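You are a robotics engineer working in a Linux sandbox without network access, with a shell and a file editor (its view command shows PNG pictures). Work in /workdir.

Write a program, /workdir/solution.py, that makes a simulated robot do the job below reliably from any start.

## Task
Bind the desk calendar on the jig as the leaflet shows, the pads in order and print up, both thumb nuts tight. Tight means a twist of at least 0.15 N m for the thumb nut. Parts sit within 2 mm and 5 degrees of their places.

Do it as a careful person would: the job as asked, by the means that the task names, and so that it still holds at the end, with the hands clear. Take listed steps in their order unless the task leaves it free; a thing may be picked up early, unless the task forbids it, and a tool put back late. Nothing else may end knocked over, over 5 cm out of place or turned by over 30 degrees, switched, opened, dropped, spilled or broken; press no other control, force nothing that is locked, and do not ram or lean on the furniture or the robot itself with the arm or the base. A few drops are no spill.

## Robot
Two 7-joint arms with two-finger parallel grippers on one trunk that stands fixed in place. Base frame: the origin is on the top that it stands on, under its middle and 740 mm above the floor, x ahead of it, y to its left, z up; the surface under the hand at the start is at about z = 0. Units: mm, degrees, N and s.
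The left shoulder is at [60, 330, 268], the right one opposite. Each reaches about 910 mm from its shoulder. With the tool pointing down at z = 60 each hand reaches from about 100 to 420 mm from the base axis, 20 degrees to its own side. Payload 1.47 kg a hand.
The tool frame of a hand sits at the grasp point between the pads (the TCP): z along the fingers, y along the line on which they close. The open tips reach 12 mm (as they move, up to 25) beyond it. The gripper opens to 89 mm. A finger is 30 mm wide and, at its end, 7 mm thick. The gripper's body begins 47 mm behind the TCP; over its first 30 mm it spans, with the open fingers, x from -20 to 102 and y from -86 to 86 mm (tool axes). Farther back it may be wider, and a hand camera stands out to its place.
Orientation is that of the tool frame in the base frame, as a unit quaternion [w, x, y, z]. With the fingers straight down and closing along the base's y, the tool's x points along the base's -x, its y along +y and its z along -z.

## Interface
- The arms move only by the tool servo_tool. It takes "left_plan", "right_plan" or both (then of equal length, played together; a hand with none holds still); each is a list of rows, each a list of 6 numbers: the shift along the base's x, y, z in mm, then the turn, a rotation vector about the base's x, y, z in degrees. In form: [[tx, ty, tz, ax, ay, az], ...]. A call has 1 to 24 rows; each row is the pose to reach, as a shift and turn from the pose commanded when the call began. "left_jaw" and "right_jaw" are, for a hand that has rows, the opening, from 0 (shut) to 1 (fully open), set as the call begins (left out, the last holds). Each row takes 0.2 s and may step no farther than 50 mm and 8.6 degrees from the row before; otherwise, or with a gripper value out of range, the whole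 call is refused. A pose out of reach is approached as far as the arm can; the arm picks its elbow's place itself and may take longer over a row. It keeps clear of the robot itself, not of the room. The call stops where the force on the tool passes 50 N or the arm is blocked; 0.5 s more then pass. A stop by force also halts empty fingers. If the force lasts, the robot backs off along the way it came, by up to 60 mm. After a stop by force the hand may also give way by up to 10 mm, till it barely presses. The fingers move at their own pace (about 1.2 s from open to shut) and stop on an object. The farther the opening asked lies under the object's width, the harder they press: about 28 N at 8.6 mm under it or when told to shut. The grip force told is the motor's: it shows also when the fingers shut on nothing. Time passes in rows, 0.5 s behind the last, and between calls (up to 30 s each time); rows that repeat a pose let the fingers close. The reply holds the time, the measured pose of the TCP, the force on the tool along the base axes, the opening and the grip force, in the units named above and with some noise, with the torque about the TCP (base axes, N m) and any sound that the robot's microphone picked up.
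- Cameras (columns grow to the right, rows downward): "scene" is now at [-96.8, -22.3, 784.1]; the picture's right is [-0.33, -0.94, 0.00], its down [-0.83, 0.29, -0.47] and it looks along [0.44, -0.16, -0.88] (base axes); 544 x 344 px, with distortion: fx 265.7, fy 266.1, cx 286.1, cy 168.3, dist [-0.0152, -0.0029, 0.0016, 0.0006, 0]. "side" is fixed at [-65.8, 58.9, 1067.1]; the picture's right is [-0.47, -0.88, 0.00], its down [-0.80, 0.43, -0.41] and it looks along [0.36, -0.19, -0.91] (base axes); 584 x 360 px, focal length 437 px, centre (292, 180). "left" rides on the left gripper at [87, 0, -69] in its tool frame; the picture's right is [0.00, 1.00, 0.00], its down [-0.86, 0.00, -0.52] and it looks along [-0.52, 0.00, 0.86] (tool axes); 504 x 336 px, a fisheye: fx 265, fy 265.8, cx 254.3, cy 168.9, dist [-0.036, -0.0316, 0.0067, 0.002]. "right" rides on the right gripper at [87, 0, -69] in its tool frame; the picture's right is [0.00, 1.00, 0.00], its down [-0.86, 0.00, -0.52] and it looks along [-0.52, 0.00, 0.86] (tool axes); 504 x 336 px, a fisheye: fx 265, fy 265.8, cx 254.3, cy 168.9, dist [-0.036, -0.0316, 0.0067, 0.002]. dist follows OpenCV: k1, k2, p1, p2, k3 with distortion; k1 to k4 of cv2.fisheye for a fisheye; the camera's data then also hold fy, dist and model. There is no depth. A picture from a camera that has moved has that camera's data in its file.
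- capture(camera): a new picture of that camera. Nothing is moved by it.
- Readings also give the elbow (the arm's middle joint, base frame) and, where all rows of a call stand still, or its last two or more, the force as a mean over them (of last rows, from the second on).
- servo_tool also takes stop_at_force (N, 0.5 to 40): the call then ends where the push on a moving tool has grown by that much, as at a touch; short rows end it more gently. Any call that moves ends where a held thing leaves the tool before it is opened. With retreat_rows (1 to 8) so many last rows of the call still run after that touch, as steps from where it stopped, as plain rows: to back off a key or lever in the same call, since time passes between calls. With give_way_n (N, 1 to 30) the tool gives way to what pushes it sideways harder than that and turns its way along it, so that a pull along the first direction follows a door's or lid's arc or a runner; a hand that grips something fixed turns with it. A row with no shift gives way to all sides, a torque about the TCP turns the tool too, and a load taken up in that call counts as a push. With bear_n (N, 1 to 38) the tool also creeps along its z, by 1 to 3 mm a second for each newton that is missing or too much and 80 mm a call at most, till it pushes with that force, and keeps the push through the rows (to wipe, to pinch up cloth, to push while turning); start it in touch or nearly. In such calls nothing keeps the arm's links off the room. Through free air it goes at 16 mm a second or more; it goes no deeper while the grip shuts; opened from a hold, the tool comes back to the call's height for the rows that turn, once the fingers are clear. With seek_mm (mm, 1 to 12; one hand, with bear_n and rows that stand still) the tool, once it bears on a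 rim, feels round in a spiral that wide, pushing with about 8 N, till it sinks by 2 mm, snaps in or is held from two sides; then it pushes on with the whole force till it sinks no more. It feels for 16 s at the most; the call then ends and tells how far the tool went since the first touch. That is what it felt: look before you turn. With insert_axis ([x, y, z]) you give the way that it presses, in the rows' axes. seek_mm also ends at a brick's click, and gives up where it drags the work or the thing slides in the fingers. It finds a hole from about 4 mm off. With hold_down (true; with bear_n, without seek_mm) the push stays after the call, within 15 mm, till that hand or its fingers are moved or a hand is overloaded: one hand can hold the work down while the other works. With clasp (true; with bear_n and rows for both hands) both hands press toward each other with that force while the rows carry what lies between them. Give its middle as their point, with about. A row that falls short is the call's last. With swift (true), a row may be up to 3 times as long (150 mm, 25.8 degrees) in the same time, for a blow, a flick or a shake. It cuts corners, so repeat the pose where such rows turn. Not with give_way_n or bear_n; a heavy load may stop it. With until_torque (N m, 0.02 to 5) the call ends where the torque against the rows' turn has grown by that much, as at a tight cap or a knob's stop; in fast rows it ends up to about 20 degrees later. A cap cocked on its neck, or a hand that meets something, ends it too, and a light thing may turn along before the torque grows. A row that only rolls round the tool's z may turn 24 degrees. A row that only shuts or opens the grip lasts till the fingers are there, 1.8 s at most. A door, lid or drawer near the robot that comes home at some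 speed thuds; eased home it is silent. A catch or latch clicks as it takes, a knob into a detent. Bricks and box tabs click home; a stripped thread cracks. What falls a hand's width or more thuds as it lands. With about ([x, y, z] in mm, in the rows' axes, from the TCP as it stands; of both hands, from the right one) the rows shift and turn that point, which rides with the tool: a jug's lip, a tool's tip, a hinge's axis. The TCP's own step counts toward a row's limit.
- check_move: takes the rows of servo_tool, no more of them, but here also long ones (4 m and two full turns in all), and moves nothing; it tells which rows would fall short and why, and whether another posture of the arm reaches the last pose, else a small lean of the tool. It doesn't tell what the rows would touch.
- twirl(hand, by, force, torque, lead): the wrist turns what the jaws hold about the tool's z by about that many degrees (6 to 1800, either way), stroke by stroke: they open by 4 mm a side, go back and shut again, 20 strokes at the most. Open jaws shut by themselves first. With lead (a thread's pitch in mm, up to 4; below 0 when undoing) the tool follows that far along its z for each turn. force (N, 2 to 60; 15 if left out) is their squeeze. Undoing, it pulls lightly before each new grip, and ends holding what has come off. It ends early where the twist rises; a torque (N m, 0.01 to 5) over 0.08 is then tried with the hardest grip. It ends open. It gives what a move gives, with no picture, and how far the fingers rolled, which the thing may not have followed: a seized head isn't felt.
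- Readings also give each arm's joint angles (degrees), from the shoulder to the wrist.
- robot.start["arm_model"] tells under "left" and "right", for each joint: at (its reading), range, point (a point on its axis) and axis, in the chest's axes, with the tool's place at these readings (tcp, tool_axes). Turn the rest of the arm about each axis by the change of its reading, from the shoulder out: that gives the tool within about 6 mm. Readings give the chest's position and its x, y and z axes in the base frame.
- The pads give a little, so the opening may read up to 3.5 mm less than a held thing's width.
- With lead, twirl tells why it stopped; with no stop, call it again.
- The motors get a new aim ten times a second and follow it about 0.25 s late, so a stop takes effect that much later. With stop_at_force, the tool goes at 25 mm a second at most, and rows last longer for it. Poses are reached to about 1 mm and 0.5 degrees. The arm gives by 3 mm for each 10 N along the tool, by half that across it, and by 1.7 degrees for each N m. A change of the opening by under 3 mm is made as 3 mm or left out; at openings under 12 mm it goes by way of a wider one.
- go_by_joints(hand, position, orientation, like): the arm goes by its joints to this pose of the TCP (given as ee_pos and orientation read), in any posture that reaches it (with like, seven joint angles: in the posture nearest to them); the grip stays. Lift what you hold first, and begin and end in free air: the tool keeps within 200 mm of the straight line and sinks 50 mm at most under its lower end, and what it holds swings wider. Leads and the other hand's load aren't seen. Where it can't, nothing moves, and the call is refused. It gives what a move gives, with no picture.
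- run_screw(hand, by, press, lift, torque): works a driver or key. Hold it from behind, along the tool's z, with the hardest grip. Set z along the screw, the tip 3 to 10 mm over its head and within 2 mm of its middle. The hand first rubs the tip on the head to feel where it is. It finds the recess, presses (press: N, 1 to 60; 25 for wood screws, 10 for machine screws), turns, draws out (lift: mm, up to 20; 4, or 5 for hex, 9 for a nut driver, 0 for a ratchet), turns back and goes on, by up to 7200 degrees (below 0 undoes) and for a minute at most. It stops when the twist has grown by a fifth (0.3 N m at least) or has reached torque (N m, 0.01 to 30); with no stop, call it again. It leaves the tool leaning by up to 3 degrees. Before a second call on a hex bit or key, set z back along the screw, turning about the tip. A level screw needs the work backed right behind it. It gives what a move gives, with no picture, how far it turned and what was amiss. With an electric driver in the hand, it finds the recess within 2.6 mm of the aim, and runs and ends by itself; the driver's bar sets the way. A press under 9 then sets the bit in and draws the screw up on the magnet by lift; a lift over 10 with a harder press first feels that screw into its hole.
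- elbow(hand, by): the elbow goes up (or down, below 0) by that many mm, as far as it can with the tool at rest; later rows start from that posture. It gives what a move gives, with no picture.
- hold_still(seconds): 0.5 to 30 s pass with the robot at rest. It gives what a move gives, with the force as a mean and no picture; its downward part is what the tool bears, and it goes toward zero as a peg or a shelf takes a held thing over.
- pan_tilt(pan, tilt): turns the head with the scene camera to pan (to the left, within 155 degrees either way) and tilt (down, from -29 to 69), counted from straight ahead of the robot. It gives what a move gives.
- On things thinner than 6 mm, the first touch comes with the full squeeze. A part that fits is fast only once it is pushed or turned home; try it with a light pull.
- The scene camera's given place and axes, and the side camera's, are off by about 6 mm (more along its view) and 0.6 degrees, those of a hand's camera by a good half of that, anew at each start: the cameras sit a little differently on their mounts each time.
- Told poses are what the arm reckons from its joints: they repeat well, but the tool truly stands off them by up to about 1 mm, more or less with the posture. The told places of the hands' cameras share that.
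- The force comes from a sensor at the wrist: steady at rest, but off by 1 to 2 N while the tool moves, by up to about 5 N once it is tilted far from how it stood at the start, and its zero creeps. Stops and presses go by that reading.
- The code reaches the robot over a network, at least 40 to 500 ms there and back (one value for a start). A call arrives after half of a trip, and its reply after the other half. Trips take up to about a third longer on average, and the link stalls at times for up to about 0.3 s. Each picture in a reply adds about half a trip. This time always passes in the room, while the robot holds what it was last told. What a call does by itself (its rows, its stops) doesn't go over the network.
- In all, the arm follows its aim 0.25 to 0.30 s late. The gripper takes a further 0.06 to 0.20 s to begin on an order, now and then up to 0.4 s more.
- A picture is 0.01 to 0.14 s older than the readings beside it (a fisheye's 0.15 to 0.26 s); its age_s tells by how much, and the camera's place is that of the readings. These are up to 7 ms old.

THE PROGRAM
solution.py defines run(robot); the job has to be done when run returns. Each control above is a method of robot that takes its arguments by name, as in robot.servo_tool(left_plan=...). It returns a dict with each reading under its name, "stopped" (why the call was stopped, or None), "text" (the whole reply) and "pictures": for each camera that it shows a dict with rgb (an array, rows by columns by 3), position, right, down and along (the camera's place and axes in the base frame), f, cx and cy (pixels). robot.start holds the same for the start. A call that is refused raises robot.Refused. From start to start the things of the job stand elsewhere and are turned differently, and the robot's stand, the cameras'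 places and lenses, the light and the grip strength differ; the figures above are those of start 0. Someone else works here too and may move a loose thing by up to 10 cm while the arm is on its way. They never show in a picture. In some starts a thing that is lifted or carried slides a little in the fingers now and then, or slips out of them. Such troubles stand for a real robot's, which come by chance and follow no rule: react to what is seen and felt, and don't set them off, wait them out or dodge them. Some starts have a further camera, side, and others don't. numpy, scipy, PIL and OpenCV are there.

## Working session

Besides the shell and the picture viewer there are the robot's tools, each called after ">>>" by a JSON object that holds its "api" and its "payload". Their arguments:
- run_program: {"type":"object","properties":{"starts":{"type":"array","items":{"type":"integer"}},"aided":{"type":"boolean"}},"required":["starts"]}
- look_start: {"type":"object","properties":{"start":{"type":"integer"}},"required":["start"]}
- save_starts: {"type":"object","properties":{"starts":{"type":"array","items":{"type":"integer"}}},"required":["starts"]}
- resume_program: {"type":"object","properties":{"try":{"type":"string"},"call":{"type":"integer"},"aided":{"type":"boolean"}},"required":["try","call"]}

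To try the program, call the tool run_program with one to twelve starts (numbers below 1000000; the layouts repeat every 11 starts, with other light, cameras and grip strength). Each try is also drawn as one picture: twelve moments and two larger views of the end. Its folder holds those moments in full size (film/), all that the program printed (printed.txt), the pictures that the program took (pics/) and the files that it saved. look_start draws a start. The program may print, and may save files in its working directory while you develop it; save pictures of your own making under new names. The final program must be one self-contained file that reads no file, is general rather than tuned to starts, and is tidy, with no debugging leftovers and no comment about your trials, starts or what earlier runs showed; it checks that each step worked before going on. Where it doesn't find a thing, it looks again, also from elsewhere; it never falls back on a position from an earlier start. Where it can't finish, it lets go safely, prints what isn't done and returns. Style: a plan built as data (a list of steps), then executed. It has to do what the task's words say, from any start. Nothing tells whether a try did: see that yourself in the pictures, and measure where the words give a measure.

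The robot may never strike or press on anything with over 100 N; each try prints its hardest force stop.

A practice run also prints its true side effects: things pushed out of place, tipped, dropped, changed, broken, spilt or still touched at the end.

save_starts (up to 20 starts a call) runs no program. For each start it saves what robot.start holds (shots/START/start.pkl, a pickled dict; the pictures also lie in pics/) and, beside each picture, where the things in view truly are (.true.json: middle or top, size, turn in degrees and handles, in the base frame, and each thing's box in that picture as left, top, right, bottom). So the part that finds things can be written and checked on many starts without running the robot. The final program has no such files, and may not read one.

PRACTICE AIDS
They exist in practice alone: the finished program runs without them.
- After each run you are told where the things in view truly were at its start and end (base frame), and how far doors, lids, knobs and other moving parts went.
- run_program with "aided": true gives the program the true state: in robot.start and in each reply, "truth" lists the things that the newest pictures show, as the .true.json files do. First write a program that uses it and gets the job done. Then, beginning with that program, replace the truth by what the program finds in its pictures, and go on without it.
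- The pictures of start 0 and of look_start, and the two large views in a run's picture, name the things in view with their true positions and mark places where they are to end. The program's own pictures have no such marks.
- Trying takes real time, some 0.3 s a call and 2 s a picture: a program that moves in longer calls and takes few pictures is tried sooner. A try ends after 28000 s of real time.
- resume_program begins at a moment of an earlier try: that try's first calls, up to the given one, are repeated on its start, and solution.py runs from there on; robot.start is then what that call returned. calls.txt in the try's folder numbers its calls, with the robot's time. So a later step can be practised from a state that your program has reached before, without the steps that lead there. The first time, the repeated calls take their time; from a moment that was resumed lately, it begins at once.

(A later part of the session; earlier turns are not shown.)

```bash
cd /workdir && cat src/3_view.py src/4_find.py
```

```text
# ---------------------------------------------------------------- pictures

class View:
    """One picture with its camera. mount corrects the camera's told place, in its own axes."""

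    def __init__(self, picture, robot_balls, leaflet=None, mount=(0.0,) * 6):
        axes = np.array([picture["right"], picture["down"], picture["along"]]).T
        self.told = shift(*picture["position"])
        self.told[:3, :3] = Rotation.from_matrix(axes).as_matrix()
        self.camera = self.told @ small_motion(mount)
        self.focal = np.array([picture["f"], picture.get("fy", picture["f"])])
        self.centre = np.array([picture["cx"], picture["cy"]])
        self.fisheye = picture.get("model") == "fisheye"
        self.lens = np.array(picture.get("dist", np.zeros(5)), float)
        height, width = picture["rgb"].shape[:2]
        pixels = np.stack(np.meshgrid(np.arange(1.5, width, 4), np.arange(1.5, height, 4)), axis=-1)
        rays = self.rays(pixels)
        free = self.free_of(rays, *robot_balls)
        if leaflet is not None:
            free &= self.beside(rays, leaflet)
        if self.fisheye:
            free &= np.linalg.norm(pixels - self.centre, axis=-1) < 0.98 * self.focal[0]
        self.free = cv2.resize(np.float32(free), (width, height), interpolation=cv2.INTER_NEAREST)
        tone = np.log(np.float32(picture["rgb"]) + 6)
        colour = np.dstack([tone[..., 0] - tone[..., 1], tone[..., 2] - tone[..., 1], tone[..., 1]])
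        coarse = cv2.resize(colour, free.shape[::-1], interpolation=cv2.INTER_AREA)
        self.colour = colour - np.float32(wood_among(coarse[free & (rays[..., 2] < -0.5)]))
        self.balanced = np.exp(self.colour[..., 2:] + np.insert(self.colour[..., :2], 1, 0, axis=-1))
        self.brass = self.balanced @ np.float32([0.5, 0.5, -1])

    def free_of(self, rays, centres, radii):
        """Which rays pass all these balls."""
        offsets = centres - self.camera[:3, 3]
        distances = np.linalg.norm(offsets, axis=1)
        ahead = distances > radii + 10
        grazing = np.sqrt(1 - (radii[ahead] / distances[ahead]) ** 2)
        hit = (rays @ unit(offsets[ahead]).T > grazing).any(axis=-1)
        return cv2.dilate(np.uint8(hit), np.ones((3, 3))) == 0

    def beside(self, rays, leaflet):
        """Which rays miss the leaflet, whose drawings look like the parts."""
        into = inverse(leaflet @ turn(y=LEAFLET_LEAN))
        eye, rays = carry(into, self.camera[:3, 3]), rays @ into[:3, :3].T
        depth = -eye[0] / np.where(rays[..., 0] == 0, 1e-9, rays[..., 0])
        across, up = eye[1] + depth * rays[..., 1], eye[2] + depth * rays[..., 2]
        return (depth < 0) | (np.abs(across) > LEAFLET_WIDTH / 2) | (up < 10) | (up > LEAFLET_HEIGHT)

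    def project(self, points, camera=None):
        seen = carry(inverse(self.camera if camera is None else camera), points)
        x, y, z = seen[..., 0], seen[..., 1], seen[..., 2]
        if self.fisheye:
            radius = np.hypot(x, y) + 1e-9
            angle = np.minimum(np.arctan2(radius, z), 1.3)
            scale = angle * np.polyval([*self.lens[::-1], 1], angle ** 2) / radius
            x, y = x * scale, y * scale
        else:
            k1, k2, p1, p2, k3 = self.lens
            x, y = x / np.maximum(z, 1), y / np.maximum(z, 1)
            r2 = np.minimum(x * x + y * y, 4)
            scale = np.polyval([k3, k2, k1, 1], r2)
            x, y = (x * scale + 2 * p1 * x * y + p2 * (r2 + 2 * x * x),
                    y * scale + 2 * p2 * x * y + p1 * (r2 + 2 * y * y))
        return np.stack([x, y], axis=-1) * self.focal + self.centre

    def rays(self, pixels):
        plain = ((np.asarray(pixels, float) - self.centre) / self.focal).reshape(-1, 1, 2)
        undistort = cv2.fisheye.undistortPoints if self.fisheye else cv2.undistortPoints
        straight = undistort(plain, np.eye(3), self.lens).reshape(np.shape(pixels))
        return unit(np.insert(straight, 2, 1.0, axis=-1)) @ self.camera[:3, :3].T

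    def on_level(self, pixels, z):
        """The points at height z that these pixels show."""
        rays, eye = self.rays(pixels), self.camera[:3, 3]
        return eye + rays * (z - eye[2]) / np.minimum(rays[..., 2:], -0.02)

    def grain(self, point):
        """How many mm a pixel spans at this point."""
        return np.linalg.norm(point - self.camera[:3, 3]) / self.focal[0]

    def shows(self, points):
        """The share of these points that lie in the picture, with no part of the robot before them."""
        return float(np.mean(sample(self.free, self.project(np.atleast_2d(points))) > 0.5))

    def likeness(self, colour):
        """For each pixel, from 0 to 1, how much it is like this colour."""
        return np.exp(-0.5 * (((self.colour - np.float32(colour)) / np.float32(COLOUR_SPREAD)) ** 2).sum(axis=-1))


def small_motion(step):
    return shift(*step[:3]) @ turn(*step[3:])


def sample(image, pixels, order=cv2.INTER_LINEAR):
    """The image's values at these pixels; zero outside it."""
    places = np.float32(pixels).reshape(len(pixels), -1, 2)
    return cv2.remap(image, places, None, order).reshape(pixels.shape[:-1] + image.shape[2:])


def wood_among(colours):
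    """The colour of the desk's wood: the commonest one near that of wood in white light."""
    wood = np.array([*WOOD, 5.0])
    for width in (0.16, 0.1, 0.07, 0.05):
        near = colours[np.linalg.norm(colours[:, :2] - wood[:2], axis=1) < width]
        if len(near) > 50:
            wood = np.median(near, axis=0)
    return wood


# ---------------------------------------------------------------- finding things in a picture

def rectangle(width, length, z, x=0.0, y=0.0):
    return np.array([(x + a * width / 2, y + b * length / 2, z) for a, b in ((-1, -1), (1, -1), (1, 1), (-1, 1))])


def ring(radius, z, x=0.0, y=0.0):
    angles = np.radians(np.arange(0, 360, 10))
    return np.c_[x + radius * np.cos(angles), y + radius * np.sin(angles), np.full(len(angles), z)]


def shape_of(name):
    """The convex bodies whose outline shows this thing, and the openings in its top."""
    if name == "jig":
        return [rectangle(*JIG_SIZE)], [rectangle(POCKET_SIDE, POCKET_SIDE, JIG_SIZE[2], POCKET_X, y)
                                        for y in (-HOLE_Y, HOLE_Y)]
    if name == "binding post":
        head = [rectangle(POST_HEAD, POST_HEAD, z) for z in (0, POST_HEAD_HEIGHT)]
        shaft = [ring(POST_RADIUS, POST_HEAD_HEIGHT), ring(POST_RADIUS, POST_LENGTH - 2),
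                 ring(POST_RADIUS - 1, POST_LENGTH)]
        return [np.vstack(head), np.vstack(shaft)], []
    if name == "thumb nut":
        collar = [ring(COLLAR_RADIUS, z) for z in (0, COLLAR_HEIGHT)]
        return [np.vstack(collar), np.vstack([ring(NUT_RADIUS, z) for z in (COLLAR_HEIGHT, NUT_HEIGHT)])], []
    sheet = SHEETS[name]
    return [rectangle(*sheet.size)], [ring(HOLE_RADIUS, sheet.size[2], sheet.hole_x, y) for y in (-HOLE_Y, HOLE_Y)]


SHAPES = {name: shape_of(name) for name in ["jig", "binding post", "thumb nut", *SHEETS]}


def outline(view, name, pose):
    """Points on the thing's visible edges in its own frame, with their outward directions in the
    picture, and whether each lies on an opening."""
    def flat(points):
        seen = carry(inverse(view.camera) @ pose, points)
        return seen[:, :2] / np.maximum(seen[:, 2:], 1)

    bodies, openings = SHAPES[name]
    hulls = [body[cv2.convexHull(np.float32(flat(body)), returnPoints=False)[:, 0]] for body in bodies + openings]
    found = []
    for index, hull in enumerate(hulls):
        sides = np.roll(hull, -1, axis=0) - hull
        pixels = view.project(carry(pose, np.vstack([hull, hull[:1]])))
        run = np.r_[0, np.cumsum(np.linalg.norm(np.diff(pixels, axis=0), axis=1) + 1e-6)]
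        count = int(np.clip(run[-1] / 2, 12, 140))
        along = np.interp((np.arange(count) + 0.5) * run[-1] / count, run, np.arange(len(run)))
        side = along.astype(int)
        points = hull[side] + sides[side] * (along - side)[:, None]
        ahead = unit(view.project(carry(pose, points + 0.1 * unit(sides[side]))) - view.project(carry(pose, points)))
        opening = index >= len(bodies)
        keep = np.ones(count, bool)
        for other in hulls[:len(bodies)]:
            if other is not hull and not opening:
                border = np.float32(flat(other))
                keep &= [cv2.pointPolygonTest(border, tuple(point), False) < 0 for point in flat(points)]
        outward = ahead[:, ::-1] * ((-1, 1) if opening else (1, -1))
        found.append((points[keep], outward[keep], np.full(keep.sum(), opening)))
    return [np.concatenate(column) for column in zip(*found)]


def edges_near(view, image, pixels, outward, reach):
    """The edge within reach of each pixel: how far outward it lies, and how strong it is. In an
    image of one channel, only a fall counts as an edge."""
    steps = np.arange(-reach - 1, reach + 1.01, 0.25)
    line = pixels[:, None] + steps[:, None] * outward[:, None]
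    across = (outward[:, ::-1] * (1, -1))[:, None]
    profile = sum(sample(image, line + k * across, cv2.INTER_CUBIC) for k in (-1, 0, 1)) / 3
    fall = profile[:, :-6] - profile[:, 6:]
    strength = fall if image.ndim == 2 else np.linalg.norm(fall, axis=2)
    steps = steps[3:-3]
    peak = np.clip((strength * np.exp(-0.5 * (steps / reach) ** 2)).argmax(axis=1), 1, len(steps) - 2)
    before, at, after = (strength[np.arange(len(pixels)), peak + k] for k in (-1, 0, 1))
    offset = steps[peak] + 0.25 * np.clip(0.5 * (before - after) / np.minimum(before - 2 * at + after, -1e-6), -1, 1)
    return offset, np.where(np.abs(offset) < reach, at, 0)


@dataclass
class Sighting:
    """A thing's pose as fitted to a picture, and the edges that bear it out."""
    name: str
    pose: np.ndarray
    grain: float        # mm to a pixel
    miss: float         # how many pixels the edges lie off, on average
    shown: float        # the share of its outline that the picture shows
    support: float      # the share of that where an edge lies as it should
    openings: float     # the same for the openings in its top
    points: np.ndarray
    pixels: np.ndarray
    outward: np.ndarray


def fit(view, name, pose, freedom, reach):
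    """Lays the thing's outline on the picture's edges within reach mm of it. freedom tells, along
    and round its own axes, how far from pose it may well be."""
    freedom = np.array(freedom, float)
    rough, fine = (view.brass, view.brass) if name in BRASS else (view.likeness(COLOURS[name]), view.balanced)
    values = np.zeros(6)
    widest = max(3.0, reach / view.grain(pose[:3, 3]))
    for span in (*np.geomspace(widest, 2.0, 2 + int(np.log2(widest))), 1.5):
        now = pose @ small_motion(values * freedom)
        points, outward, opening = outline(view, name, now)
        pixels = view.project(carry(now, points))
        shown = sample(view.free, pixels) > 0.5
        offset, strength = edges_near(view, rough if span > 3.5 else fine, pixels, outward, span)
        used = shown & (strength > EDGE)
        pixels += offset[:, None] * outward

        def misses(values):
            placed = carry(pose @ small_motion(values * freedom), points)
            return ((view.project(placed) - pixels) * outward).sum(axis=1)

        scale = max(0.3, span / 4)
        for _ in range(6):
            miss = misses(values)
            slope = np.array([misses(values + 1e-3 * step) - miss for step in np.eye(6)]).T / 1e-3
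            weighted = slope.T * used / (scale ** 2 + miss ** 2) / 4
            values -= np.linalg.solve(weighted @ slope + np.eye(6), weighted @ miss + values)
    miss = np.where(used, np.abs(misses(values)), 1.5)
    good, pose = shown & (miss < 0.9), pose @ small_motion(values * freedom)
    support, openings = (good[part].sum() / max(shown[part].sum(), 1) for part in (~opening, opening))
    return Sighting(name, pose, view.grain(pose[:3, 3]), (miss[shown].sum() + 1) / (shown.sum() + 1),
                    shown[~opening].mean(), support, openings, points[good], pixels[good], outward[good])


def best_places(view, colour, z, inside, around, region, cell, yaws, count=3):
    """The level poses in region (x, y, reach) where the top view at height z shows this colour
    inside a shape, another one around it and an edge between them; the best come first."""
    x, y, reach = region
    local = np.arange(-260, 261, cell)
    radius = max(np.hypot(*np.meshgrid(local, local))[around(*np.meshgrid(local, local))]) // cell + 1
    local = np.arange(-radius, radius + 1) * cell
    steps = np.arange(-(reach // cell) - radius, reach // cell + radius + 1) * cell
    pixels = view.project(np.stack(np.meshgrid(x + steps, y + steps, z, indexing="ij"), axis=-1)[:, :, 0])
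    free = sample(view.free, pixels)
    like = (sample(view.likeness(colour), pixels) - 0.5) * free
    rim = cv2.morphologyEx(sample(view.balanced, pixels), cv2.MORPH_GRADIENT, np.ones((3, 3))).max(axis=2)
    rim = np.minimum(rim / 0.2, 1) * free
    scores = []
    for yaw in np.radians(yaws):
        u = local[:, None] * np.cos(yaw) + local * np.sin(yaw)
        v = local * np.cos(yaw) - local[:, None] * np.sin(yaw)
        within, outside = np.float32(inside(u, v)), np.float32(around(u, v) & ~inside(u, v))
        border = cv2.dilate(within, np.ones((3, 3))) * outside
        core = cv2.erode(within, np.ones((5, 5)))
        score = cv2.filter2D(like, -1, within / within.sum() - outside / outside.sum())
        score += 0.3 * cv2.filter2D(rim, -1, border / border.sum() - 0.5 * core / core.sum())
        scores.append(score[int(radius):-int(radius), int(radius):-int(radius)])
    scores, steps, places = np.array(scores), steps[int(radius):-int(radius)], []
    for _ in range(count):
        k, i, j = np.unravel_index(scores.argmax(), scores.shape)
        places.append((scores[k, i, j], level(x + steps[i], y + steps[j], z, yaws[k])))
        scores[:, np.hypot(steps[:, None] - steps[i], steps - steps[j]) < 30] = -1
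    return places


def find_flat(view, name, z, region, cell=2.5):
    """A sighting of the jig or of a sheet that lies in region with its underside near z, or None."""
    width, length, height = JIG_SIZE if name == "jig" else SHEETS[name].size
    places = best_places(view, COLOURS[name], z + height,
                         lambda u, v: (np.abs(u) <= width / 2) & (np.abs(v) <= length / 2),
                         lambda u, v: (np.abs(u) <= width / 2 + 10) & (np.abs(v) <= length / 2 + 10),
                         region, cell, np.arange(-90, 90, 4))
    freedom = (10, 10, 5, 0, 0, 10)
    sightings = [fit(view, name, place @ level(0, 0, -height, way), freedom, 2 * cell)
                 for score, place in places if score > 0.15 for way in (0, 180)]
    sightings = [seen for seen in sightings if seen.shown > 0.5 and seen.support > 0.6]
    return max(sightings, key=lambda seen: seen.support + seen.openings, default=None)


def find_leaflet(view, jig):
    """The pose of the middle of the leaflet's lower edge, or None."""
    half = LEAFLET_WIDTH / 2
    (score, pose), = best_places(
        view, COLOURS["leaflet"], 8.0, lambda u, v: (u >= 0) & (u <= 36) & (np.abs(v) <= half),
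        lambda u, v: (u >= -12) & (u <= 36) & (np.abs(v) <= half + 30),
        (jig[0, 3] + 200, jig[1, 3] + 80, 240), 4.0, np.arange(-20, 21, 2), 1)
    return pose @ shift(z=-8) if score > 0.35 else None


def rests_of(name, upright):
    """The ways in which a brass part may stand or lie on a level top."""
    if upright:
        return [turn(z=yaw) for yaw in ((0,) if name == "thumb nut" else range(0, 90, 15))]
    slope = np.degrees(np.arctan2(POST_HEAD / 2 - POST_RADIUS, POST_LENGTH - 2 - POST_HEAD_HEIGHT))
    lying = shift(z=NUT_RADIUS) @ turn(y=90) if name == "thumb nut" else shift(z=POST_HEAD / 2) @ turn(y=90 + slope)
    return [turn(z=yaw) @ lying for yaw in range(0, 360, 10)]


def silhouette(view, name, pose, corner, size):
    """The pixels that the thing covers in a window of the picture."""
    mask = np.zeros(size[::-1], np.uint8)
    for body in SHAPES[name][0]:
        hull = cv2.convexHull(np.int32(np.round(8 * (view.project(carry(pose, body)) - corner))))
        cv2.fillConvexPoly(mask, hull, 1, shift=3)
    return mask


def brass_blobs(view):
    """Each patch of brass in the picture, as the corner of a window and the mask within it."""
    mask = (cv2.GaussianBlur(view.colour[..., 1], (0, 0), 0.7) < -0.4) & (view.brass > 0.1) & (view.free > 0.5)
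    mask = cv2.morphologyEx(np.uint8(mask), cv2.MORPH_CLOSE, np.ones((3, 3)))
    for contour in cv2.findContours(mask, cv2.RETR_EXTERNAL, cv2.CHAIN_APPROX_NONE)[0]:
        x, y, width, height = cv2.boundingRect(contour)
        margin = max(width, height)
        corner = np.array([x - margin, y - margin])
        blob = np.zeros((height + 2 * margin, width + 2 * margin), np.uint8)
        cv2.drawContours(blob, [contour - corner], 0, 1, cv2.FILLED)
        if blob.sum() >= 25:
            yield corner, blob


def middle_of(mask):
    return np.argwhere(mask).mean(axis=0)[::-1]


def laid_on(view, name, rest, floor, corner, blob):
    """The pose in which the part, resting so, covers the blob, and how well it does."""
    middle = (0, 0, 0.4 * POST_LENGTH if name == "binding post" else 0.7 * NUT_HEIGHT)
    height = floor + carry(rest, middle)[2]
    pose = shift(*view.on_level([corner + middle_of(blob)], height)[0] - carry(rest, middle)) @ rest
    for _ in range(2):
        mask = silhouette(view, name, pose, corner, blob.shape[::-1])
        if mask.any():
            now, then = view.on_level([corner + middle_of(mask), corner + middle_of(blob)], height)
            pose = shift(*then - now) @ pose
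    mask = silhouette(view, name, pose, corner, blob.shape[::-1])
    return (mask & blob).sum() / (mask | blob).sum(), name, pose


def find_brass(view, floor=0.0):
    """Sightings of the posts and nuts that rest on a top at this height."""
    found = []
    for corner, blob in brass_blobs(view):
        grain = view.grain(view.on_level([corner + middle_of(blob)], floor + 8)[0])
        border = np.argwhere(cv2.dilate(blob, np.ones((7, 7))))[:, ::-1] + corner
        if grain > 1.7 or not 100 < blob.sum() * grain ** 2 < 1300 or sample(view.free, border).min() < 0.5:
            continue
        for upright, least in ((True, 0.65), (False, 0.8)):
            matches = [laid_on(view, name, rest, floor, corner, blob)
                       for name in BRASS for rest in rests_of(name, upright)]
            matches = sorted(matches, key=lambda match: -match[0])[:4]
            sightings = [fit(view, name, pose, level_freedom(name, pose), 2.0)
                         for overlap, name, pose in matches if overlap > max(0.55, matches[0][0] - 0.15)]
            seen = min(sightings, key=lambda seen: seen.miss, default=None)
            if seen and seen.support > least:
                found.append(seen)
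                break
    return found


def level_freedom(name, pose):
    """How a brass part that rests on a level top can be off, in its own frame."""
    if tilt_of(pose) > 45:
        return 0.5, 5, 5, 10, 0, 0
    return 5, 5, 0.5, 0, 0, 0 if name == "thumb nut" else 15
```

```bash
cd /workdir && cat src/5_hand.py src/6_space.py src/7a_grips.py src/7b_look.py
```

```text
# ---------------------------------------------------------------- the hands

class Hand:
    """One arm with its gripper and its camera."""

    def __init__(self, robot, side, reading):
        self.robot, self.side, self.reading = robot, side, reading
        self.arm = Arm(side, reading)
        self.mount = np.zeros(6)
        self.jig = None     # where the jig stands as this hand reckons
        self.part = None    # what it holds
        self.grip = None    # the tool's pose in the frame of that part

    def read(self, name):
        return np.array(self.reading[f"{self.side}_{name}"], float)

    @property
    def pose(self):
        pose = shift(*self.read("ee_pos"))
        pose[:3, :3] = Rotation.from_quat(np.roll(self.read("orientation"), -1)).as_matrix()
        return pose

    @property
    def posture(self):
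        return self.read("joint angles")

    @property
    def opening(self):
        return float(self.read("opening"))

    def call(self, control, **arguments):
        """Calls one of the robot's controls, and tells why it was stopped, or None."""
        try:
            reply = getattr(self.robot, control)(**arguments)
        except self.robot.Refused as refusal:
            raise Trouble(f"the robot refused {control}: {refusal}") from None
        self.reading.update(reply)
        return reply["stopped"]

    def play(self, rows, opening=None, **stops):
        if opening is not None:
            stops[f"{self.side}_jaw"] = float(np.clip(opening / FULL_OPENING, 0, 1))
        return self.call("servo_tool", **{f"{self.side}_plan": np.round(rows, 3).tolist()}, **stops)

    def slide(self, goal, row=30.0, opening=None, **stops):
        """Goes straight toward goal in rows of this length, and tells what stopped it, or None."""
        while True:
            step = difference(self.pose, goal)
            count = int(max(np.linalg.norm(step[:3]) / row, np.linalg.norm(step[3:]) / 7)) + 1
            shares = np.arange(1, min(count, 23) + 1) / count
            stopped = self.play(np.outer(np.r_[shares, shares[-1]], step), opening, **stops)
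            if stopped or count <= 23:
                return stopped
            if np.abs(difference(self.pose, goal)).sum() > np.abs(step).sum() - 2:
                return "the arm gets no farther"

    def move(self, goal, row=30.0, opening=None, **stops):
        """Goes straight to goal, through what should be free air."""
        stopped = self.slide(goal, row, opening, **stops)
        if stopped or np.abs(difference(self.pose, goal)).max() > 4:
            raise Trouble(f"the {self.side} hand did not get through ({stopped or 'out of reach'})")

    def settle(self, goal):
        """Goes to a goal nearby as exactly as the arm can."""
        for _ in range(4):
            self.move(goal, 10.0)
            error = np.abs(difference(self.pose, goal))
            if error[:2].max() < 0.25 and error[2] < 0.5 and error[3:].max() < 0.25:
                return

    def lower(self, depth, row=1.5, force=3.0):
        """Goes down by depth or till something is touched, and tells whether that happened."""
        return self.slide(shift(z=-depth) @ self.pose, row, stop_at_force=force) is not None

    def rise(self, height, row=25.0):
        """Goes straight up till the TCP is at least this high."""
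        if self.pose[2, 3] < height - 5:
            self.move(shift(z=height - self.pose[2, 3]) @ self.pose, row)

    def jaws(self, opening):
        self.play(np.zeros((4 + int(abs(opening - self.opening) / 12), 6)), opening)

    def go(self, posture):
        pose = self.arm.tool_at(posture)
        orientation = np.roll(Rotation.from_matrix(pose[:3, :3]).as_quat(), 1)
        stopped = self.call("go_by_joints", hand=self.side, position=pose[:3, 3].tolist(),
                            orientation=orientation.tolist(), like=np.round(posture, 2).tolist())
        if stopped:
            raise Trouble(f"the {self.side} arm was stopped on its way ({stopped})")

    def load(self):
        """Balls round the held part, in the tool frame."""
        if self.part is None:
            return None
        corners = np.vstack(SHAPES[self.part.name][0])
        low, high = np.r_[corners.min(axis=0)[:2], 0], corners.max(axis=0)
        spans = [np.linspace(a, b, int((b - a) / 22) + 2) for a, b in zip(low, high)]
        centres = carry(inverse(self.grip), list(itertools.product(*spans)))
        return np.c_[centres, np.full(len(centres), 5.0)]


@dataclass(eq=False)
class Part:
    name: str
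    pose: np.ndarray
    bound: bool = False     # it sits in its place on the jig

    def boxes(self):
        bodies = SHAPES[self.name][0]
        return [box(self.pose, *zip(body.min(axis=0) * (1, 1, 0), body.max(axis=0))) for body in bodies]


def rack_boxes(card):
    """The piece of pad board, with its two rails, that a card lies on."""
    foot = level(card[0, 3], card[1, 3], 0, yaw_of(card))
    rails = [box(foot, (-47, 47), (y - 6, y + 6), (0, RAIL_HEIGHT)) for y in (-50, 50)]
    return rails + [box(foot, (-47, 47), (-93, 93), (0, 7))]


# ---------------------------------------------------------------- moving about the desk

class Desk:
    """The robot at its desk: what stands where, and how the arms get about in it."""

    def __init__(self, robot):
        self.robot = robot
        reading = dict(robot.start)
        self.hands = [Hand(robot, side, reading) for side in ("left", "right")]
        self.jig = None
        self.leaflet = None
        self.parts = []
        self.racks = []

    def other(self, hand):
        return self.hands[hand is self.hands[0]]

    def low_boxes(self, skip=None):
        """Boxes round all that lies on the desk but the part skip, and round the desk itself."""
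        return [box(np.eye(4), (-2000, 2000), (-2000, 2000), (-99, -9)), *self.racks,
                box(self.jig, (-26, 26), (-85, 85), (0, 30)), box(self.jig, (-10, 10), (-101, 101), (0, 7)),
                *(part_box for part in self.parts if part is not skip for part_box in part.boxes())]

    def ease(self, hand, postures, opening, low, idle=None, load=None):
        """How freely the arm holds these postures: 1 with room to spare, under 0 when it does not.
        idle is the other arm's posture, if not its present one."""
        other = self.other(hand)
        centres, radii = hand.arm.balls(postures, opening, load)
        beyond, sizes = other.arm.balls(other.posture if idle is None else idle, FULL_OPENING)
        robot = np.vstack([np.c_[beyond[0], sizes], MAST_BALLS, HEAD_BALLS])
        link = np.r_[ARM_BALLS[:, 0], np.full(len(radii) - len(ARM_BALLS), 7)]
        shoulder, arm, wrist, tool, forearm = (
            (centres[:, links], radii[links])
            for links in (link <= 2, link >= 2, link >= 5, link == 7, (link == 5) | (link == 6)))
        return min(
            1.0,
            gap_to_boxes(*arm, room_boxes(self.jig)) / 40,
            gap_to_boxes(*arm, [leaflet_box(self.leaflet)]) / 25,
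            gap_between(*arm, robot[:, :3], robot[:, 3]) / 35,
            gap_between(*wrist, *shoulder) / 35,
            gap_to_boxes(*forearm, low) / 30,
            gap_to_boxes(*tool, low) / 7,
            min(hand.arm.comfort(posture) for posture in np.atleast_2d(postures)) / 20)

    def reach(self, hand, poses, opening, low, idle=None, beat=0.0):
        """The ease and the first posture of the best way through these poses, if it beats beat."""
        best = (beat, None)
        gripper = gripper_balls(opening)
        centres = np.array([carry(pose, gripper[:, :3]) for pose in poses])
        most = min(1.0, gap_to_boxes(centres, gripper[:, 3], [*low, leaflet_box(self.leaflet)]) / 7)
        for swivel in (0, -20, 20, -40, 40, -60):
            strain = abs(swivel) / 400
            postures = [hand.arm.solve(poses[0], swivel) if most - strain > best[0] else None]
            if postures[0] is None and swivel == 0:
                break
            for pose in poses[1:]:
                postures.append(None if postures[-1] is None else hand.arm.follow(postures[-1], pose))
            if postures[-1] is not None:
                ease = self.ease(hand, postures, opening, low, idle) - strain
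                best = (ease, postures[0]) if ease > best[0] else best
        return best

    def way_ease(self, hand, start, goal):
        """The ease of the way from one posture to another, as go_by_joints takes it."""
        postures = np.linspace(start, goal, int(np.abs(goal - start).max() / 5) + 3)
        track = (hand.arm.links(postures)[:, 7] @ hand.arm.tool)[:, :3, 3]
        stray = np.linalg.norm(track - np.linspace(track[0], track[-1], len(track)), axis=1).max()
        if stray > 170 or track[:, 2].min() < max(min(track[0, 2], track[-1, 2]), TRAVEL_HEIGHT) - 30:
            return -1.0
        return self.ease(hand, postures[1:], hand.opening, self.low_boxes(hand.part), load=hand.load())

    def travel(self, hand, goal):
        """Takes the arm to this posture, by way of another one where the direct way is tight."""
        hand.rise(TRAVEL_HEIGHT)
        start = hand.posture
        if np.abs(goal - start).max() < 2:
            return
        wanted = 0.8 * min(self.way_ease(hand, end, end) for end in (start, goal))
        ease, route = self.way_ease(hand, start, goal), [goal]
        chance = np.random.default_rng(0)
        for tried in range(1500):
            if ease >= wanted * (1 - tried / 1500):
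                break
            shares = chance.uniform(0.25, 0.75) + chance.uniform(-0.3, 0.3, 7) * (0.3, 1, 0.3, 1, 1, 1, 1)
            via = start + shares * (goal - start) + chance.normal(size=7) * (12, 12, 8, 25, 0, 0, 20)
            via[4:6] = 0, 180 - via[3] - via[1] * np.cos(np.radians(via[2]))
            first = self.way_ease(hand, start, via)
            both = min(first, self.way_ease(hand, via, goal)) if first > ease else -1
            if both > ease:
                ease, route = both, [via, goal]
        if ease < min(wanted, 0.15):
            raise Trouble(f"the {hand.side} arm has no free way")
        for posture in route:
            hand.go(posture)

    def parks(self, hand):
        """Postures in which the arm may wait on its own side: two plain ones, and two with the
        shoulder turned out of the other arm's way."""
        found, room = [], [*room_boxes(self.jig), leaflet_box(self.leaflet)]
        for swivels in ((0, 25), (-135,)):
            roomy = []
            for bearing in (45, 30, 10, -10):
                foot = level(*hand.arm.shoulder[:2], 0, hand.arm.outward * bearing)
                postures = (hand.arm.solve(foot @ level(330, 0, 230, 180) @ DOWN, swivel) for swivel in swivels)
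                roomy += [posture for posture in postures if posture is not None and gap_to_boxes(
                    *hand.arm.balls(posture, FULL_OPENING), room) > 28][:1]
            found += roomy[:1] + roomy[1:][-1:]
        return found or [hand.posture]

    def park(self, hand, posture=None):
        posture = self.parks(hand)[0] if posture is None else posture
        if np.abs(hand.posture - posture).max() > 15:
            self.travel(hand, posture)


def above(tool):
    """This tool pose, raised to the height for travel."""
    return shift(z=TRAVEL_HEIGHT - tool[2, 3]) @ tool


# ---------------------------------------------------------------- how to take a part

@dataclass
class Choice:
    """One way to take a part to a seat."""
    merit: float
    hand: Hand
    grip: np.ndarray        # the tool's pose in the part's frame
    idle: np.ndarray        # the other arm's posture meanwhile
    posture: np.ndarray     # the arm's posture above the part
    key: tuple


def width_of(name):
    return {"binding post": 2 * POST_RADIUS, "thumb nut": 2 * NUT_RADIUS}.get(name) or SHEETS[name].size[0]


def clear_opening(name):
    return width_of(name) + 15


def grip_at(name, tips, yaw, tilt):
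    """The tool's pose with its fingertips at this point; a tilt raises the camera's side."""
    return turn(z=yaw) @ shift(*tips) @ DOWN @ turn(y=tilt) @ shift(z=-tip_depth(width_of(name)))


def grips_of(part, to_bind):
    """The grips on a part as pairs of a strain and the tool's pose in the part's frame. A nut
    that is to be screwed on has to sit on the tool's axis."""
    name, yaws = part.name, range(0, 360, 15)
    if name == "thumb nut":
        ways = [(0, 0)] if to_bind else itertools.product((0, -7, 7), (0, 15, 30))
        return [(abs(along) / 50 + tilt / 100, grip_at(name, (along, 0, 3.5 + tilt / 4), yaw, tilt))
                for along, tilt in ways for yaw in yaws]
    if name == "binding post":
        return [(tilt / 70, grip_at(name, (5, 0, 30 + tilt / 8), yaw, tilt)) for tilt in (0, 15, 30) for yaw in yaws]
    grips = []
    for yaw, tilt, along in itertools.product((90, -90), (0, 10, 20, 30, 40, -10), (0, -12, 12, -23, 23)):
        corner = max(-2.5 - 0.05 * abs(tilt), 1.5 - part.pose[2, 3])
        lean = np.radians(tilt)
        tips = (along + 15 * np.sign(tilt) * (1 - np.cos(lean)), 0, corner + 15 * abs(np.sin(lean)))
        grips.append((abs(tilt) / 80 + abs(along) / 200, grip_at(name, tips, yaw, tilt)))
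    return grips


def seats_of(name, slot, stack):
    """The poses in the jig's frame in which this part may go on a stack so high."""
    if name == "binding post":
        return [level(POCKET_X, POCKET_YS[slot], JIG_SIZE[2] - POCKET_DEPTH, yaw) for yaw in range(0, 360, 90)]
    if name == "thumb nut":
        return [level(POCKET_X, POCKET_YS[slot], stack, yaw) for yaw in range(0, 360, 30)]
    hole_x = SHEETS[name].hole_x
    return [level(POCKET_X - hole_x, 0, stack, yaw) for yaw in ((0,) if hole_x else (0, 180))]


def spare_seats(desk, part):
    """Poses in the jig's frame at the roomiest place on the desk between the arms."""
    things = [*desk.low_boxes(part)[1:], leaflet_box(desk.leaflet)]
    spots = [(x, y, 15.0) for x in range(230, 440, 20) for y in range(-220, 160, 20)]
    x, y, _ = max(spots, key=lambda spot: gap_to_boxes(np.array([[spot]]), 0, things))
    return [inverse(desk.jig) @ level(x, y, 0, yaw) for yaw in range(0, 360, 45)]


def best_seat(desk, hand, part, grip, seats, idle=None, beat=0.0):
    """The ease, the posture above it and the seat that suit this grip best."""
    best, low = (beat, None, None), desk.low_boxes(part)
    for seat in seats:
        tool = hand.jig @ shift(z=10) @ seat @ grip
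        poses = [above(tool), tool]
        if part.name == "thumb nut" and seat[2, 3] > JIG_SIZE[2]:
            poses += [tool @ turn(z=roll) for roll in (60, 120, 60, 0, -60)]
        ease, posture = desk.reach(hand, poses, clear_opening(part.name), low, idle, best[0])
        if posture is not None:
            best = (ease, posture, seat)
    return best


def choose(desk, part, seats, grips, mishaps):
    """The best way to take this part to one of the seats, or None; mishaps lists ways that failed."""
    options = []
    for hand in desk.hands:
        for index, idle in enumerate(desk.parks(desk.other(hand))):
            bother = 0.05 * index + (0.05 + abs(idle[2]) / 1000) * (np.abs(desk.other(hand).posture - idle).max() > 15)
            for number, (strain, grip) in enumerate(grips):
                key = (part.name, hand.side, number)
                options.append((strain + bother + 0.3 * mishaps.count(key), hand, idle, grip, key))
    best, low, opening = None, desk.low_boxes(part), clear_opening(part.name)
    for strain, hand, idle, grip, key in sorted(options, key=lambda option: option[0]):
        beat = LEAST_EASE if best is None else best.merit + strain + 0.03
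        if beat >= 1:
            break
        tool = part.pose @ grip
        ease, posture = desk.reach(hand, [above(tool), tool], opening, low, idle, beat)
        if posture is not None:
            seat_ease, seat_posture, _ = best_seat(desk, hand, part, grip, seats, idle, beat)
            if seat_posture is not None:
                best = Choice(min(ease, seat_ease) - strain, hand, grip, idle, posture, key)
    return best


# ---------------------------------------------------------------- looking round

class Lookout:
    """Finds the jig and the parts, and keeps the desk's record of them."""

    def __init__(self, desk):
        self.desk = desk

    def view_of(self, picture, mount=(0.0,) * 6):
        balls = [hand.arm.balls(hand.posture, hand.opening) for hand in self.desk.hands]
        centres = np.vstack([MAST_BALLS[:, :3]] + [centres[0] for centres, _ in balls])
        radii = np.concatenate([MAST_BALLS[:, 3]] + [radii for _, radii in balls])
        return View(picture, (centres, radii), self.desk.leaflet, mount)

    def look(self, hand):
        return self.view_of(self.desk.robot.capture(camera=hand.side)["pictures"][hand.side], hand.mount)

    def overviews(self):
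        """Pictures of the whole desk: those of the start, then new ones with the head turned."""
        robot = self.desk.robot
        yield from (robot.start["pictures"][name] for name in ("scene", "side") if name in robot.start["pictures"])
        for pan, tilt in ((-15, 58), (10, 62), (-35, 55), (0, 48)):
            robot.pan_tilt(pan=pan, tilt=tilt)
            yield robot.capture(camera="scene")["pictures"]["scene"]

    def find_jig(self):
        desk = self.desk
        for picture in self.overviews():
            view = self.view_of(picture)
            seen = find_flat(view, "jig", 0, (300, 0, 450), 4.0)
            leaflet = None if seen is None else find_leaflet(view, seen.pose)
            if leaflet is not None:
                desk.jig, desk.leaflet = on_desk(seen.pose), leaflet
                return
        raise Trouble("the jig and its leaflet were not found")

    def calibrate(self, hand):
        """Looks at the jig from four sides and two heights, and so learns how the camera sits."""
        desk, sightings = self.desk, []
        desk.park(desk.other(hand))
        x, y = desk.jig[:2, 3]
        bearing = np.degrees(np.arctan2(y - hand.arm.shoulder[1], x - hand.arm.shoulder[0]))
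        stops = []
        for roll in (50, 135, 225, 310):
            low = level(x, y, 85, bearing + roll) @ DOWN
            ways = [desk.reach(hand, [low @ shift(0, aside, -110), low], FULL_OPENING, desk.low_boxes(), beat=0.3)
                    for aside in (70, -70)]
            posture = max(ways, key=lambda way: way[0])[1]
            stops += [] if posture is None else [(posture, low)]
        for posture, low in sorted(stops, key=lambda stop: stop[0][6], reverse=bool(hand.posture[6] > 0)):
            desk.travel(hand, posture)
            views = [self.look(hand)]
            hand.move(low)
            for view in views + [self.look(hand)]:
                seen = find_flat(view, "jig", 0, (x, y, 45))
                sightings += [] if seen is None else [(view, seen.pose)]
        if len(sightings) < 4:
            raise Trouble(f"the {hand.side} camera does not show the jig")
        hand.mount, hand.jig = calibration(sightings)
        if np.abs(hand.mount[3:]).max() > 3:
            raise Trouble(f"the views of the jig by the {hand.side} camera make no sense")
        desk.leaflet = shift(*(hand.jig - desk.jig)[:3, 3]) @ desk.leaflet
        desk.jig = hand.jig
        for view, _ in sightings:
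            view.camera = view.told @ small_motion(hand.mount)
        return [view for view, _ in sightings]

    def look_from(self, x, y, hands):
        """A view of the desk round this point by the first hand that gets there, or None."""
        desk = self.desk
        for hand in hands:
            idle, options = desk.parks(desk.other(hand))[0], []
            for yaw, (height, back) in itertools.product(range(0, 360, 45), ((220, 0), (170, 60))):
                pose = level(x, y, height, yaw) @ shift(-back) @ DOWN
                ease, posture = desk.reach(hand, [pose], hand.opening, desk.low_boxes(), idle, 0.5)
                if posture is not None:
                    options.append((ease - back / 400 - np.abs(posture - hand.posture).max() / 1000, posture))
            if options:
                desk.park(desk.other(hand), idle)
                desk.travel(hand, max(options, key=lambda option: option[0])[1])
                return self.look(hand)
        return None


def on_desk(pose):
    return level(pose[0, 3], pose[1, 3], 0, yaw_of(pose))


def calibration(sightings):
    """The camera's mount and the jig's pose that agree best with these views of the jig."""
    views, poses = zip(*sightings)
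    values = np.r_[np.zeros(6), poses[0][:2, 3], yaw_of(poses[0])]
    for reach in (2.0, 1.5):
        edges = [fit(view, "jig", pose, (3, 3, 3, 0.5, 0.5, 1), reach) for view, pose in zip(views, poses)]

        def misses(values):
            jig = level(*values[6:8], 0, values[8])
            return np.concatenate([
                ((view.project(carry(jig, seen.points), view.told @ small_motion(values[:6])) - seen.pixels)
                 * seen.outward).sum(axis=1) for view, seen in zip(views, edges)] + [values[:6] / (10, 10, 10, 1, 1, 1)])

        values = least_squares(misses, least_squares(misses, values).x, loss="cauchy", f_scale=0.5).x
        jig = level(*values[6:8], 0, values[8])
        poses = [view.camera @ inverse(view.told @ small_motion(values[:6])) @ jig for view in views]
    if np.median(np.abs(misses(values))) > 1.5:
        raise Trouble("the views of the jig do not agree")
    return values[:6], jig
```

```bash
cd /workdir && cat devcommon.py dev_survey.py out.sh t1.py t3.py t6.py t7.py t9.py; ls runs shots; ls runs/* | head -50
```

```text
# ================================================================ development hook
import pickle, time, traceback
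np.set_printoptions(precision=2, suppress=True, linewidth=200)
VIEWS = []
_view_init = View.__init__
def _init(self, picture, robot_balls, leaflet=None, mount=(0.0,) * 6):
    _view_init(self, picture, robot_balls, leaflet, mount)
    self.number = len(VIEWS)
    VIEWS.append(dict(picture=picture, balls=robot_balls, leaflet=leaflet, mount=np.array(mount), hands=[(h.side, h.pose, h.opening, h.jig, h.part and h.part.name, h.grip) for h in DESK[0].hands]))
View.__init__ = _init
DESK = []
_desk_init = Desk.__init__
def _dinit(self, robot):
    _desk_init(self, robot); DESK.append(self)
Desk.__init__ = _dinit
_go = Hand.go
def go(self, posture):
    before = self.posture; t = self.reading["time"]
    _go(self, posture)
    e = self.posture - posture
    if np.abs(e).max() > 6 or VERBOSE: print("  go", self.side, before.round(), "->", posture.round(), "err", e.round(), "%.1fs" % (self.reading["time"] - t))
Hand.go = go
VERBOSE = False
def dump():
    pickle.dump(dict(views=VIEWS, mounts={h.side: h.mount for h in DESK[0].hands}, jigs={h.side: h.jig for h in DESK[0].hands}), open("views.pkl", "wb"))
_cal = calibration
def calibration(sightings):
    m, jig = _cal(sightings)
    print("mount", m, "jig", jig[:2, 3], round(yaw_of(jig), 2))
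    D = []
    for view, _ in sightings:
        view.camera = view.told @ small_motion(m)
        s = fit(view, "jig", jig, (3, 3, 3, 0, 0, 1), 3); D.append(difference(jig, s.pose)[[0, 1, 2, 5]])
    print(len(D), np.abs(D).max(0))
    return m, jig
def run(robot):
    global VERBOSE
    VERBOSE = False
    desk = Desk(robot); eyes = Lookout(desk)
    try:
        eyes.find_jig(); print(desk.jig[:2, 3], desk.leaflet[:2, 3])
        for hand, spots in zip(desk.hands, (((250, 0), (450, 0), (450, 250), (250, 250)), ((450, -250), (450, -450), (250, -450)))):
            eyes.calibrate(hand)
            for x, y in spots:
                eyes.look_from(x, y, [hand, desk.other(hand)]) or print("no look", x, y)
        for h in desk.hands:
            desk.park(desk.other(h)); desk.park(h, desk.parks(h)[-1])
            desk.park(h)
    except Exception:
        traceback.print_exc()
    print("time", desk.hands[0].reading["time"])
    dump()
#!/bin/bash
# prints printed.txt of the newest run of each given start
for s in "$@"; do d=$(ls -d /workdir/runs/*_start$s | tail -1); echo "== $d"; cat $d/printed.txt; done
from core import *
import pickle,json,core
np.set_printoptions(precision=2,suppress=True,linewidth=200)
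def start_view(i,cam):
    S=pickle.load(open(f'shots/{i}/start.pkl','rb'))
    if cam not in S['pictures']: return None,S
    C=[MAST_BALLS[:9,:3]];R=[MAST_BALLS[:9,3]]
    for h in('left','right'):
        c,r=Arm(h,S).balls(S[h+'_joint angles'],89); C.append(c[0]);R.append(r)
    return View(S['pictures'][cam],(np.vstack(C),np.concatenate(R))),S
def truth(i):
    T={}
    import glob
    for f in glob.glob(f'shots/{i%11}/pics/*.true.json'):
        for t in json.load(open(f))['things']: t['name']=t['name'].replace('walnut ',''); T[(t['name'],tuple(t['centre']))]=t
    return list(T.values())
def jigof(i): return level(*( (236,-123.5) if i%11==3 else (336,-173.5) if i%11>5 else (286,-173.5)),0)
if __name__=='__main__':
    st={}
    w0=core.wood_among
    def w(c): r=w0(c); st.setdefault('wood',[]).append(r); return r
    core.wood_among=w
    for i in range(31):
        for cam in('scene','left','right'):
            v,S=start_view(i,cam)
            g=np.stack(np.meshgrid(np.linspace(-1,1,7),np.linspace(-1,1,15)),-1).reshape(-1,2)
            items=[(t['name'],level(*t['centre'][:2],t['foot_top_z'][1],t['yaw']+90),(t['size'][1],t['size'][0])) for t in truth(i) if t['name'] in SHEETS]+[('jig',jigof(i)@shift(z=30),(52,170))]
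            for n,p,s in items:
                X=carry(p,np.c_[g*np.array(s)*0.3,g[:,0]*0])
                if v.shows(X)>0.9: st.setdefault(n+' '+('scene' if cam=='scene' else 'hand'),[]).append(np.median(sample(v.colour,v.project(X)),axis=0))
    for k in sorted(st): a=np.array(st[k]); print(k.ljust(20),len(a),np.median(a,0),a.std(0),a.min(0),a.max(0))
    ims=[]
    for i,cam in((3,'scene'),(14,'left'),(20,'right')):
        v,S=start_view(i,cam); im=v.rgb.copy(); im[v.free<.5]=im[v.free<.5]*.5+[100,0,0]; ims.append(im[:336,:504])
    cv2.imwrite('/tmp/m.png',np.hstack(ims)[...,::-1])
from t1 import *
import time,sys
class R:
    class Refused(Exception): pass
def desk_of(i):
    r=R(); r.start=pickle.load(open(f'shots/{i}/start.pkl','rb')); d=Desk(r); d.jig=jigof(i)
    for h in d.hands: h.jig=d.jig
    for t in truth(i):
        if t['name']=='leaflet': d.leaflet=level(*t['centre'][:2],0,t['yaw']+90)@shift(-98,0,0)
        if t['name'] in SHAPES:
            p=Part(t['name'],level(*t['centre'][:2],t['foot_top_z'][0],t['yaw']+90)); d.parts.append(p)
            if p.pose[2,3]>10: d.racks+=rack_boxes(p.pose)
    return d
if __name__=='__main__':
  for i in map(int,sys.argv[1:]):
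    d=desk_of(i); print('layout',i,[len(d.parks(h)) for h in d.hands],[[tuple(q[[0,2]].round().astype(int).tolist()) for q in d.parks(h)] for h in d.hands]); stack=30
    for name,slot in PLAN:
        t=time.time(); part=[p for p in d.parts if p.name==name and not p.bound][0]; seats=seats_of(name,slot,stack)
        try:
            c=choose(d,part,seats,grips_of(part,True),[])
            if c is None or (name=='thumb nut' and c.merit<0.5): print('  relay, direct merit',c and c.merit); seats=spare_seats(d,part); c=choose(d,part,seats,grips_of(part,False),[])
            if c is None: raise Trouble('none')
            tool=part.pose@c.grip
            e=d.reach(c.hand,[above(tool),tool],clear_opening(name),d.low_boxes(part),c.idle)[0]; e2,q2,seat=best_seat(d,c.hand,part,c.grip,seats,c.idle)
            print('  %-12s %-5s'%(name[:12],c.hand.side),part.pose[:2,3],'yaw %4.0f tilt %2.0f idle %4.0f %4.0f'%(yaw_of(tool),180-tilt_of(tool),c.idle[0],c.idle[2]),'J3 %3.0f %3.0f'%(c.posture[2],q2[2]),'ease %.2f %.2f'%(e,e2),'%.1fs'%(time.time()-t))
        except Trouble as x: print('  ',x,part.pose[:2,3],'%.1fs'%(time.time()-t))
        part.pose=d.jig@seats_of(name,slot,stack)[0]; part.bound=True
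        if name in SHEETS: stack+=SHEETS[name].size[2]
from t1 import *
import glob
def views_of(start,run=None):
    D=pickle.load(open(sorted(glob.glob(f'runs/{run or "*"}_start{start}/views.pkl'))[-1],'rb')); out=[]
    for n,w in enumerate(D['views']):
        p=w['picture']
        if p.get('model')!='fisheye': continue
        side=min(w['hands'],key=lambda h:np.linalg.norm(h[1][:3,3]-p['position']))
        v=View(p,w['balls'],w['leaflet'],D['mounts'][side[0]]); v.rgb=p['rgb']; v.side=side[0]; v.hand=side; v.n=n; v.jig=D['jigs'][side[0]]; out.append(v)
    return out
def paint(v,name=None,pose=None,im=None,k=1,col=(0,255,255)):
    im=cv2.resize(v.rgb,None,fx=k,fy=k,interpolation=cv2.INTER_CUBIC) if im is None else im
    if name:
        for u in v.project(carry(pose,outline(v,name,pose)[0])): cv2.circle(im,tuple(np.round((u+.5)*k-.5).astype(int).tolist()),0 if k<3 else 1,col,-1)
    return im
def crop(v,name,pose,k=4,pad=12,extra=None):
    u=v.project(carry(pose,np.vstack(SHAPES[name][0]))); lo=np.clip(u.min(0)-pad,0,[480,310]).astype(int); hi=np.clip(u.max(0)+pad,20,[504,336]).astype(int)
    im=paint(v,name,pose,k=k)
    if extra is not None: paint(v,name,extra,im,k,(255,0,255))
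    return im[lo[1]*k:hi[1]*k,lo[0]*k:hi[0]*k]
from fitdev import show
if __name__=='__main__':
    V=views_of(18); ims=[]
    for v in V[:8]:
        P=best_places(v,COLOURS['jig'],30,lambda u,v:(abs(u)<=26)&(abs(v)<=85),lambda u,v:(abs(u)<=36)&(abs(v)<=95),(348,-163,45),2.5,np.arange(-90,90,4))
        s=fit(v,'jig',v.jig,(10,10,5,0,0,10),5); print(v.n,[(round(float(a),2),p[:2,3],round(yaw_of(p))) for a,p in P[:1]],np.round([s.shown,s.support,s.openings],2),np.median(sample(v.colour,v.project(carry(v.jig,rectangle(20,100,30)))),0))
    for v in V[:3]:
        im=paint(v); im[v.free<.5]=im[v.free<.5]*.6+[90,0,0]; ims.append(im)
    for v in V[:3]: ims.append(np.dstack([np.clip(v.brass*400,0,255),np.clip(-v.colour[...,1]*255,0,255),v.likeness(COLOURS['jig'])*255]).astype(np.uint8))
    show(ims,1520)
from t6 import *
import time,sys
ims=[];E=[];T=0;n=0
for st in (14,12,13,16,18,21):
    V=views_of(st); tr=[t for t in truth(st) if t['name'] in BRASS]; cnt={i:0 for i in range(4)}; miss=[]
    for v in V:
        t0=time.time(); F=find_brass(v); T+=time.time()-t0; n+=1; got=set()
        for s in F:
            name=s.name
            i=min(range(4),key=lambda i:np.hypot(*(s.pose[:2,3]-tr[i]['centre'][:2]))); t=tr[i]; e=s.pose[:3,3]-[*t['centre'][:2],0]; dy=wrapped(yaw_of(s.pose)-t['yaw'],90) if name!='thumb nut' else 0
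            g=v.grain(s.pose[:3,3])
            if t['name']!=name or np.abs(e).max()>6 or tilt_of(s.pose)>5: print('BAD',st,v.n,name,s.pose[:3,3],round(tilt_of(s.pose)),e,round(g,2),np.round([s.shown,s.support],2)); ims.append(crop(v,name,s.pose))
            else:
                got.add(i); cnt[i]+=1; E.append((name=='thumb nut',g,*e,dy,s.support))
                if abs(dy)>6 and g<1: print('yaw',st,v.n,round(g,2),round(dy)); ims.append(crop(v,name,s.pose))
        for i,t in enumerate(tr):
            P=level(*t['centre'][:2],0,t['yaw']); X=carry(P,np.vstack(SHAPES[t['name']][0]))
            if i not in got and v.shows(X)>0.99 and v.grain(P[:3,3])<1.3: miss.append('%d%s'%(v.n,t['name'][-1]+t['name'][0]))
    print(st,cnt,'missed',miss)
E=np.array(E)
for k in(0,1): a=E[E[:,0]==k]; print(len(a),'mean',a[:,2:].mean(0),'std',a[:,2:].std(0),'max',abs(a[:,2:]).max(0),a[:,-1].min())
print(T/n); ims and show(ims[:16],1500)
from t6 import *
import time
ims=[];E={};T=0;n=0
for st in (14,12,16,18):
    V=views_of(st); tr={t['name']:t for t in truth(st) if t['name'] in SHEETS}; miss=[]; cnt={k:0 for k in tr}
    for v in V[::2]+V[9:12:2]:
        for name,t in tr.items():
            P=level(*t['centre'][:2],t['foot_top_z'][0],t['yaw']+90); sh=v.shows(carry(P,np.vstack([SHAPES[name][0][0],ring(9,5)])))
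            x,y,_=v.on_level([v.centre-(0,40)],0)[0]
            t0=time.time(); s=find_flat(v,name,0 if name=='header bar' else 12,(x,y,300),3.0); T+=time.time()-t0; n+=1
            if s is None:
                if sh>0.99 and v.grain(P[:3,3])<1.4: miss.append((v.n,name[:4]))
                continue
            e=difference(P,s.pose)[[0,1,2,5]]; e[3]=wrapped(e[3],180 if name=='header bar' else 360); q=np.round([s.grain,s.shown,s.support,s.openings],2)
            if np.abs(e).max()>10: print('BAD',st,v.n,name,e,q)
            else: cnt[name]+=1; E.setdefault(name,[]).append(np.r_[e,q])
    print(st,list(cnt.values()),'missed',miss)
for k,a in E.items(): a=np.array(a); print(k.ljust(12),len(a),a[:,:4].mean(0),a[:,:4].std(0),a[:,5:].min(0),np.median(a[:,5:],0))
print(T/n)
runs:
002_start0
003_start0
004_start0
005_start0
007_start14
008_start14
009_start12
009_start13
009_start16
009_start18
009_start21

shots:
0
1
10
11
12
13
14
15
16
17
18
19
2
20
21
22
23
24
25
26
27
28
29
3
30
4
5
6
7
8
9
runs/002_start0:
calls.txt
film
film.png
pics
printed.txt
solution.py

runs/003_start0:
calls.txt
film
film.png
log.pkl
pics
printed.txt
solution.py

runs/004_start0:
calls.txt
film
film.png
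pics
printed.txt
solution.py

runs/005_start0:
calls.txt
film
film.png
log.pkl
pics
printed.txt
solution.py

runs/007_start14:
calls.txt
film
film.png
pics
printed.txt
solution.py
views.pkl

runs/008_start14:
calls.txt
film
film.png
pics
printed.txt
solution.py
```

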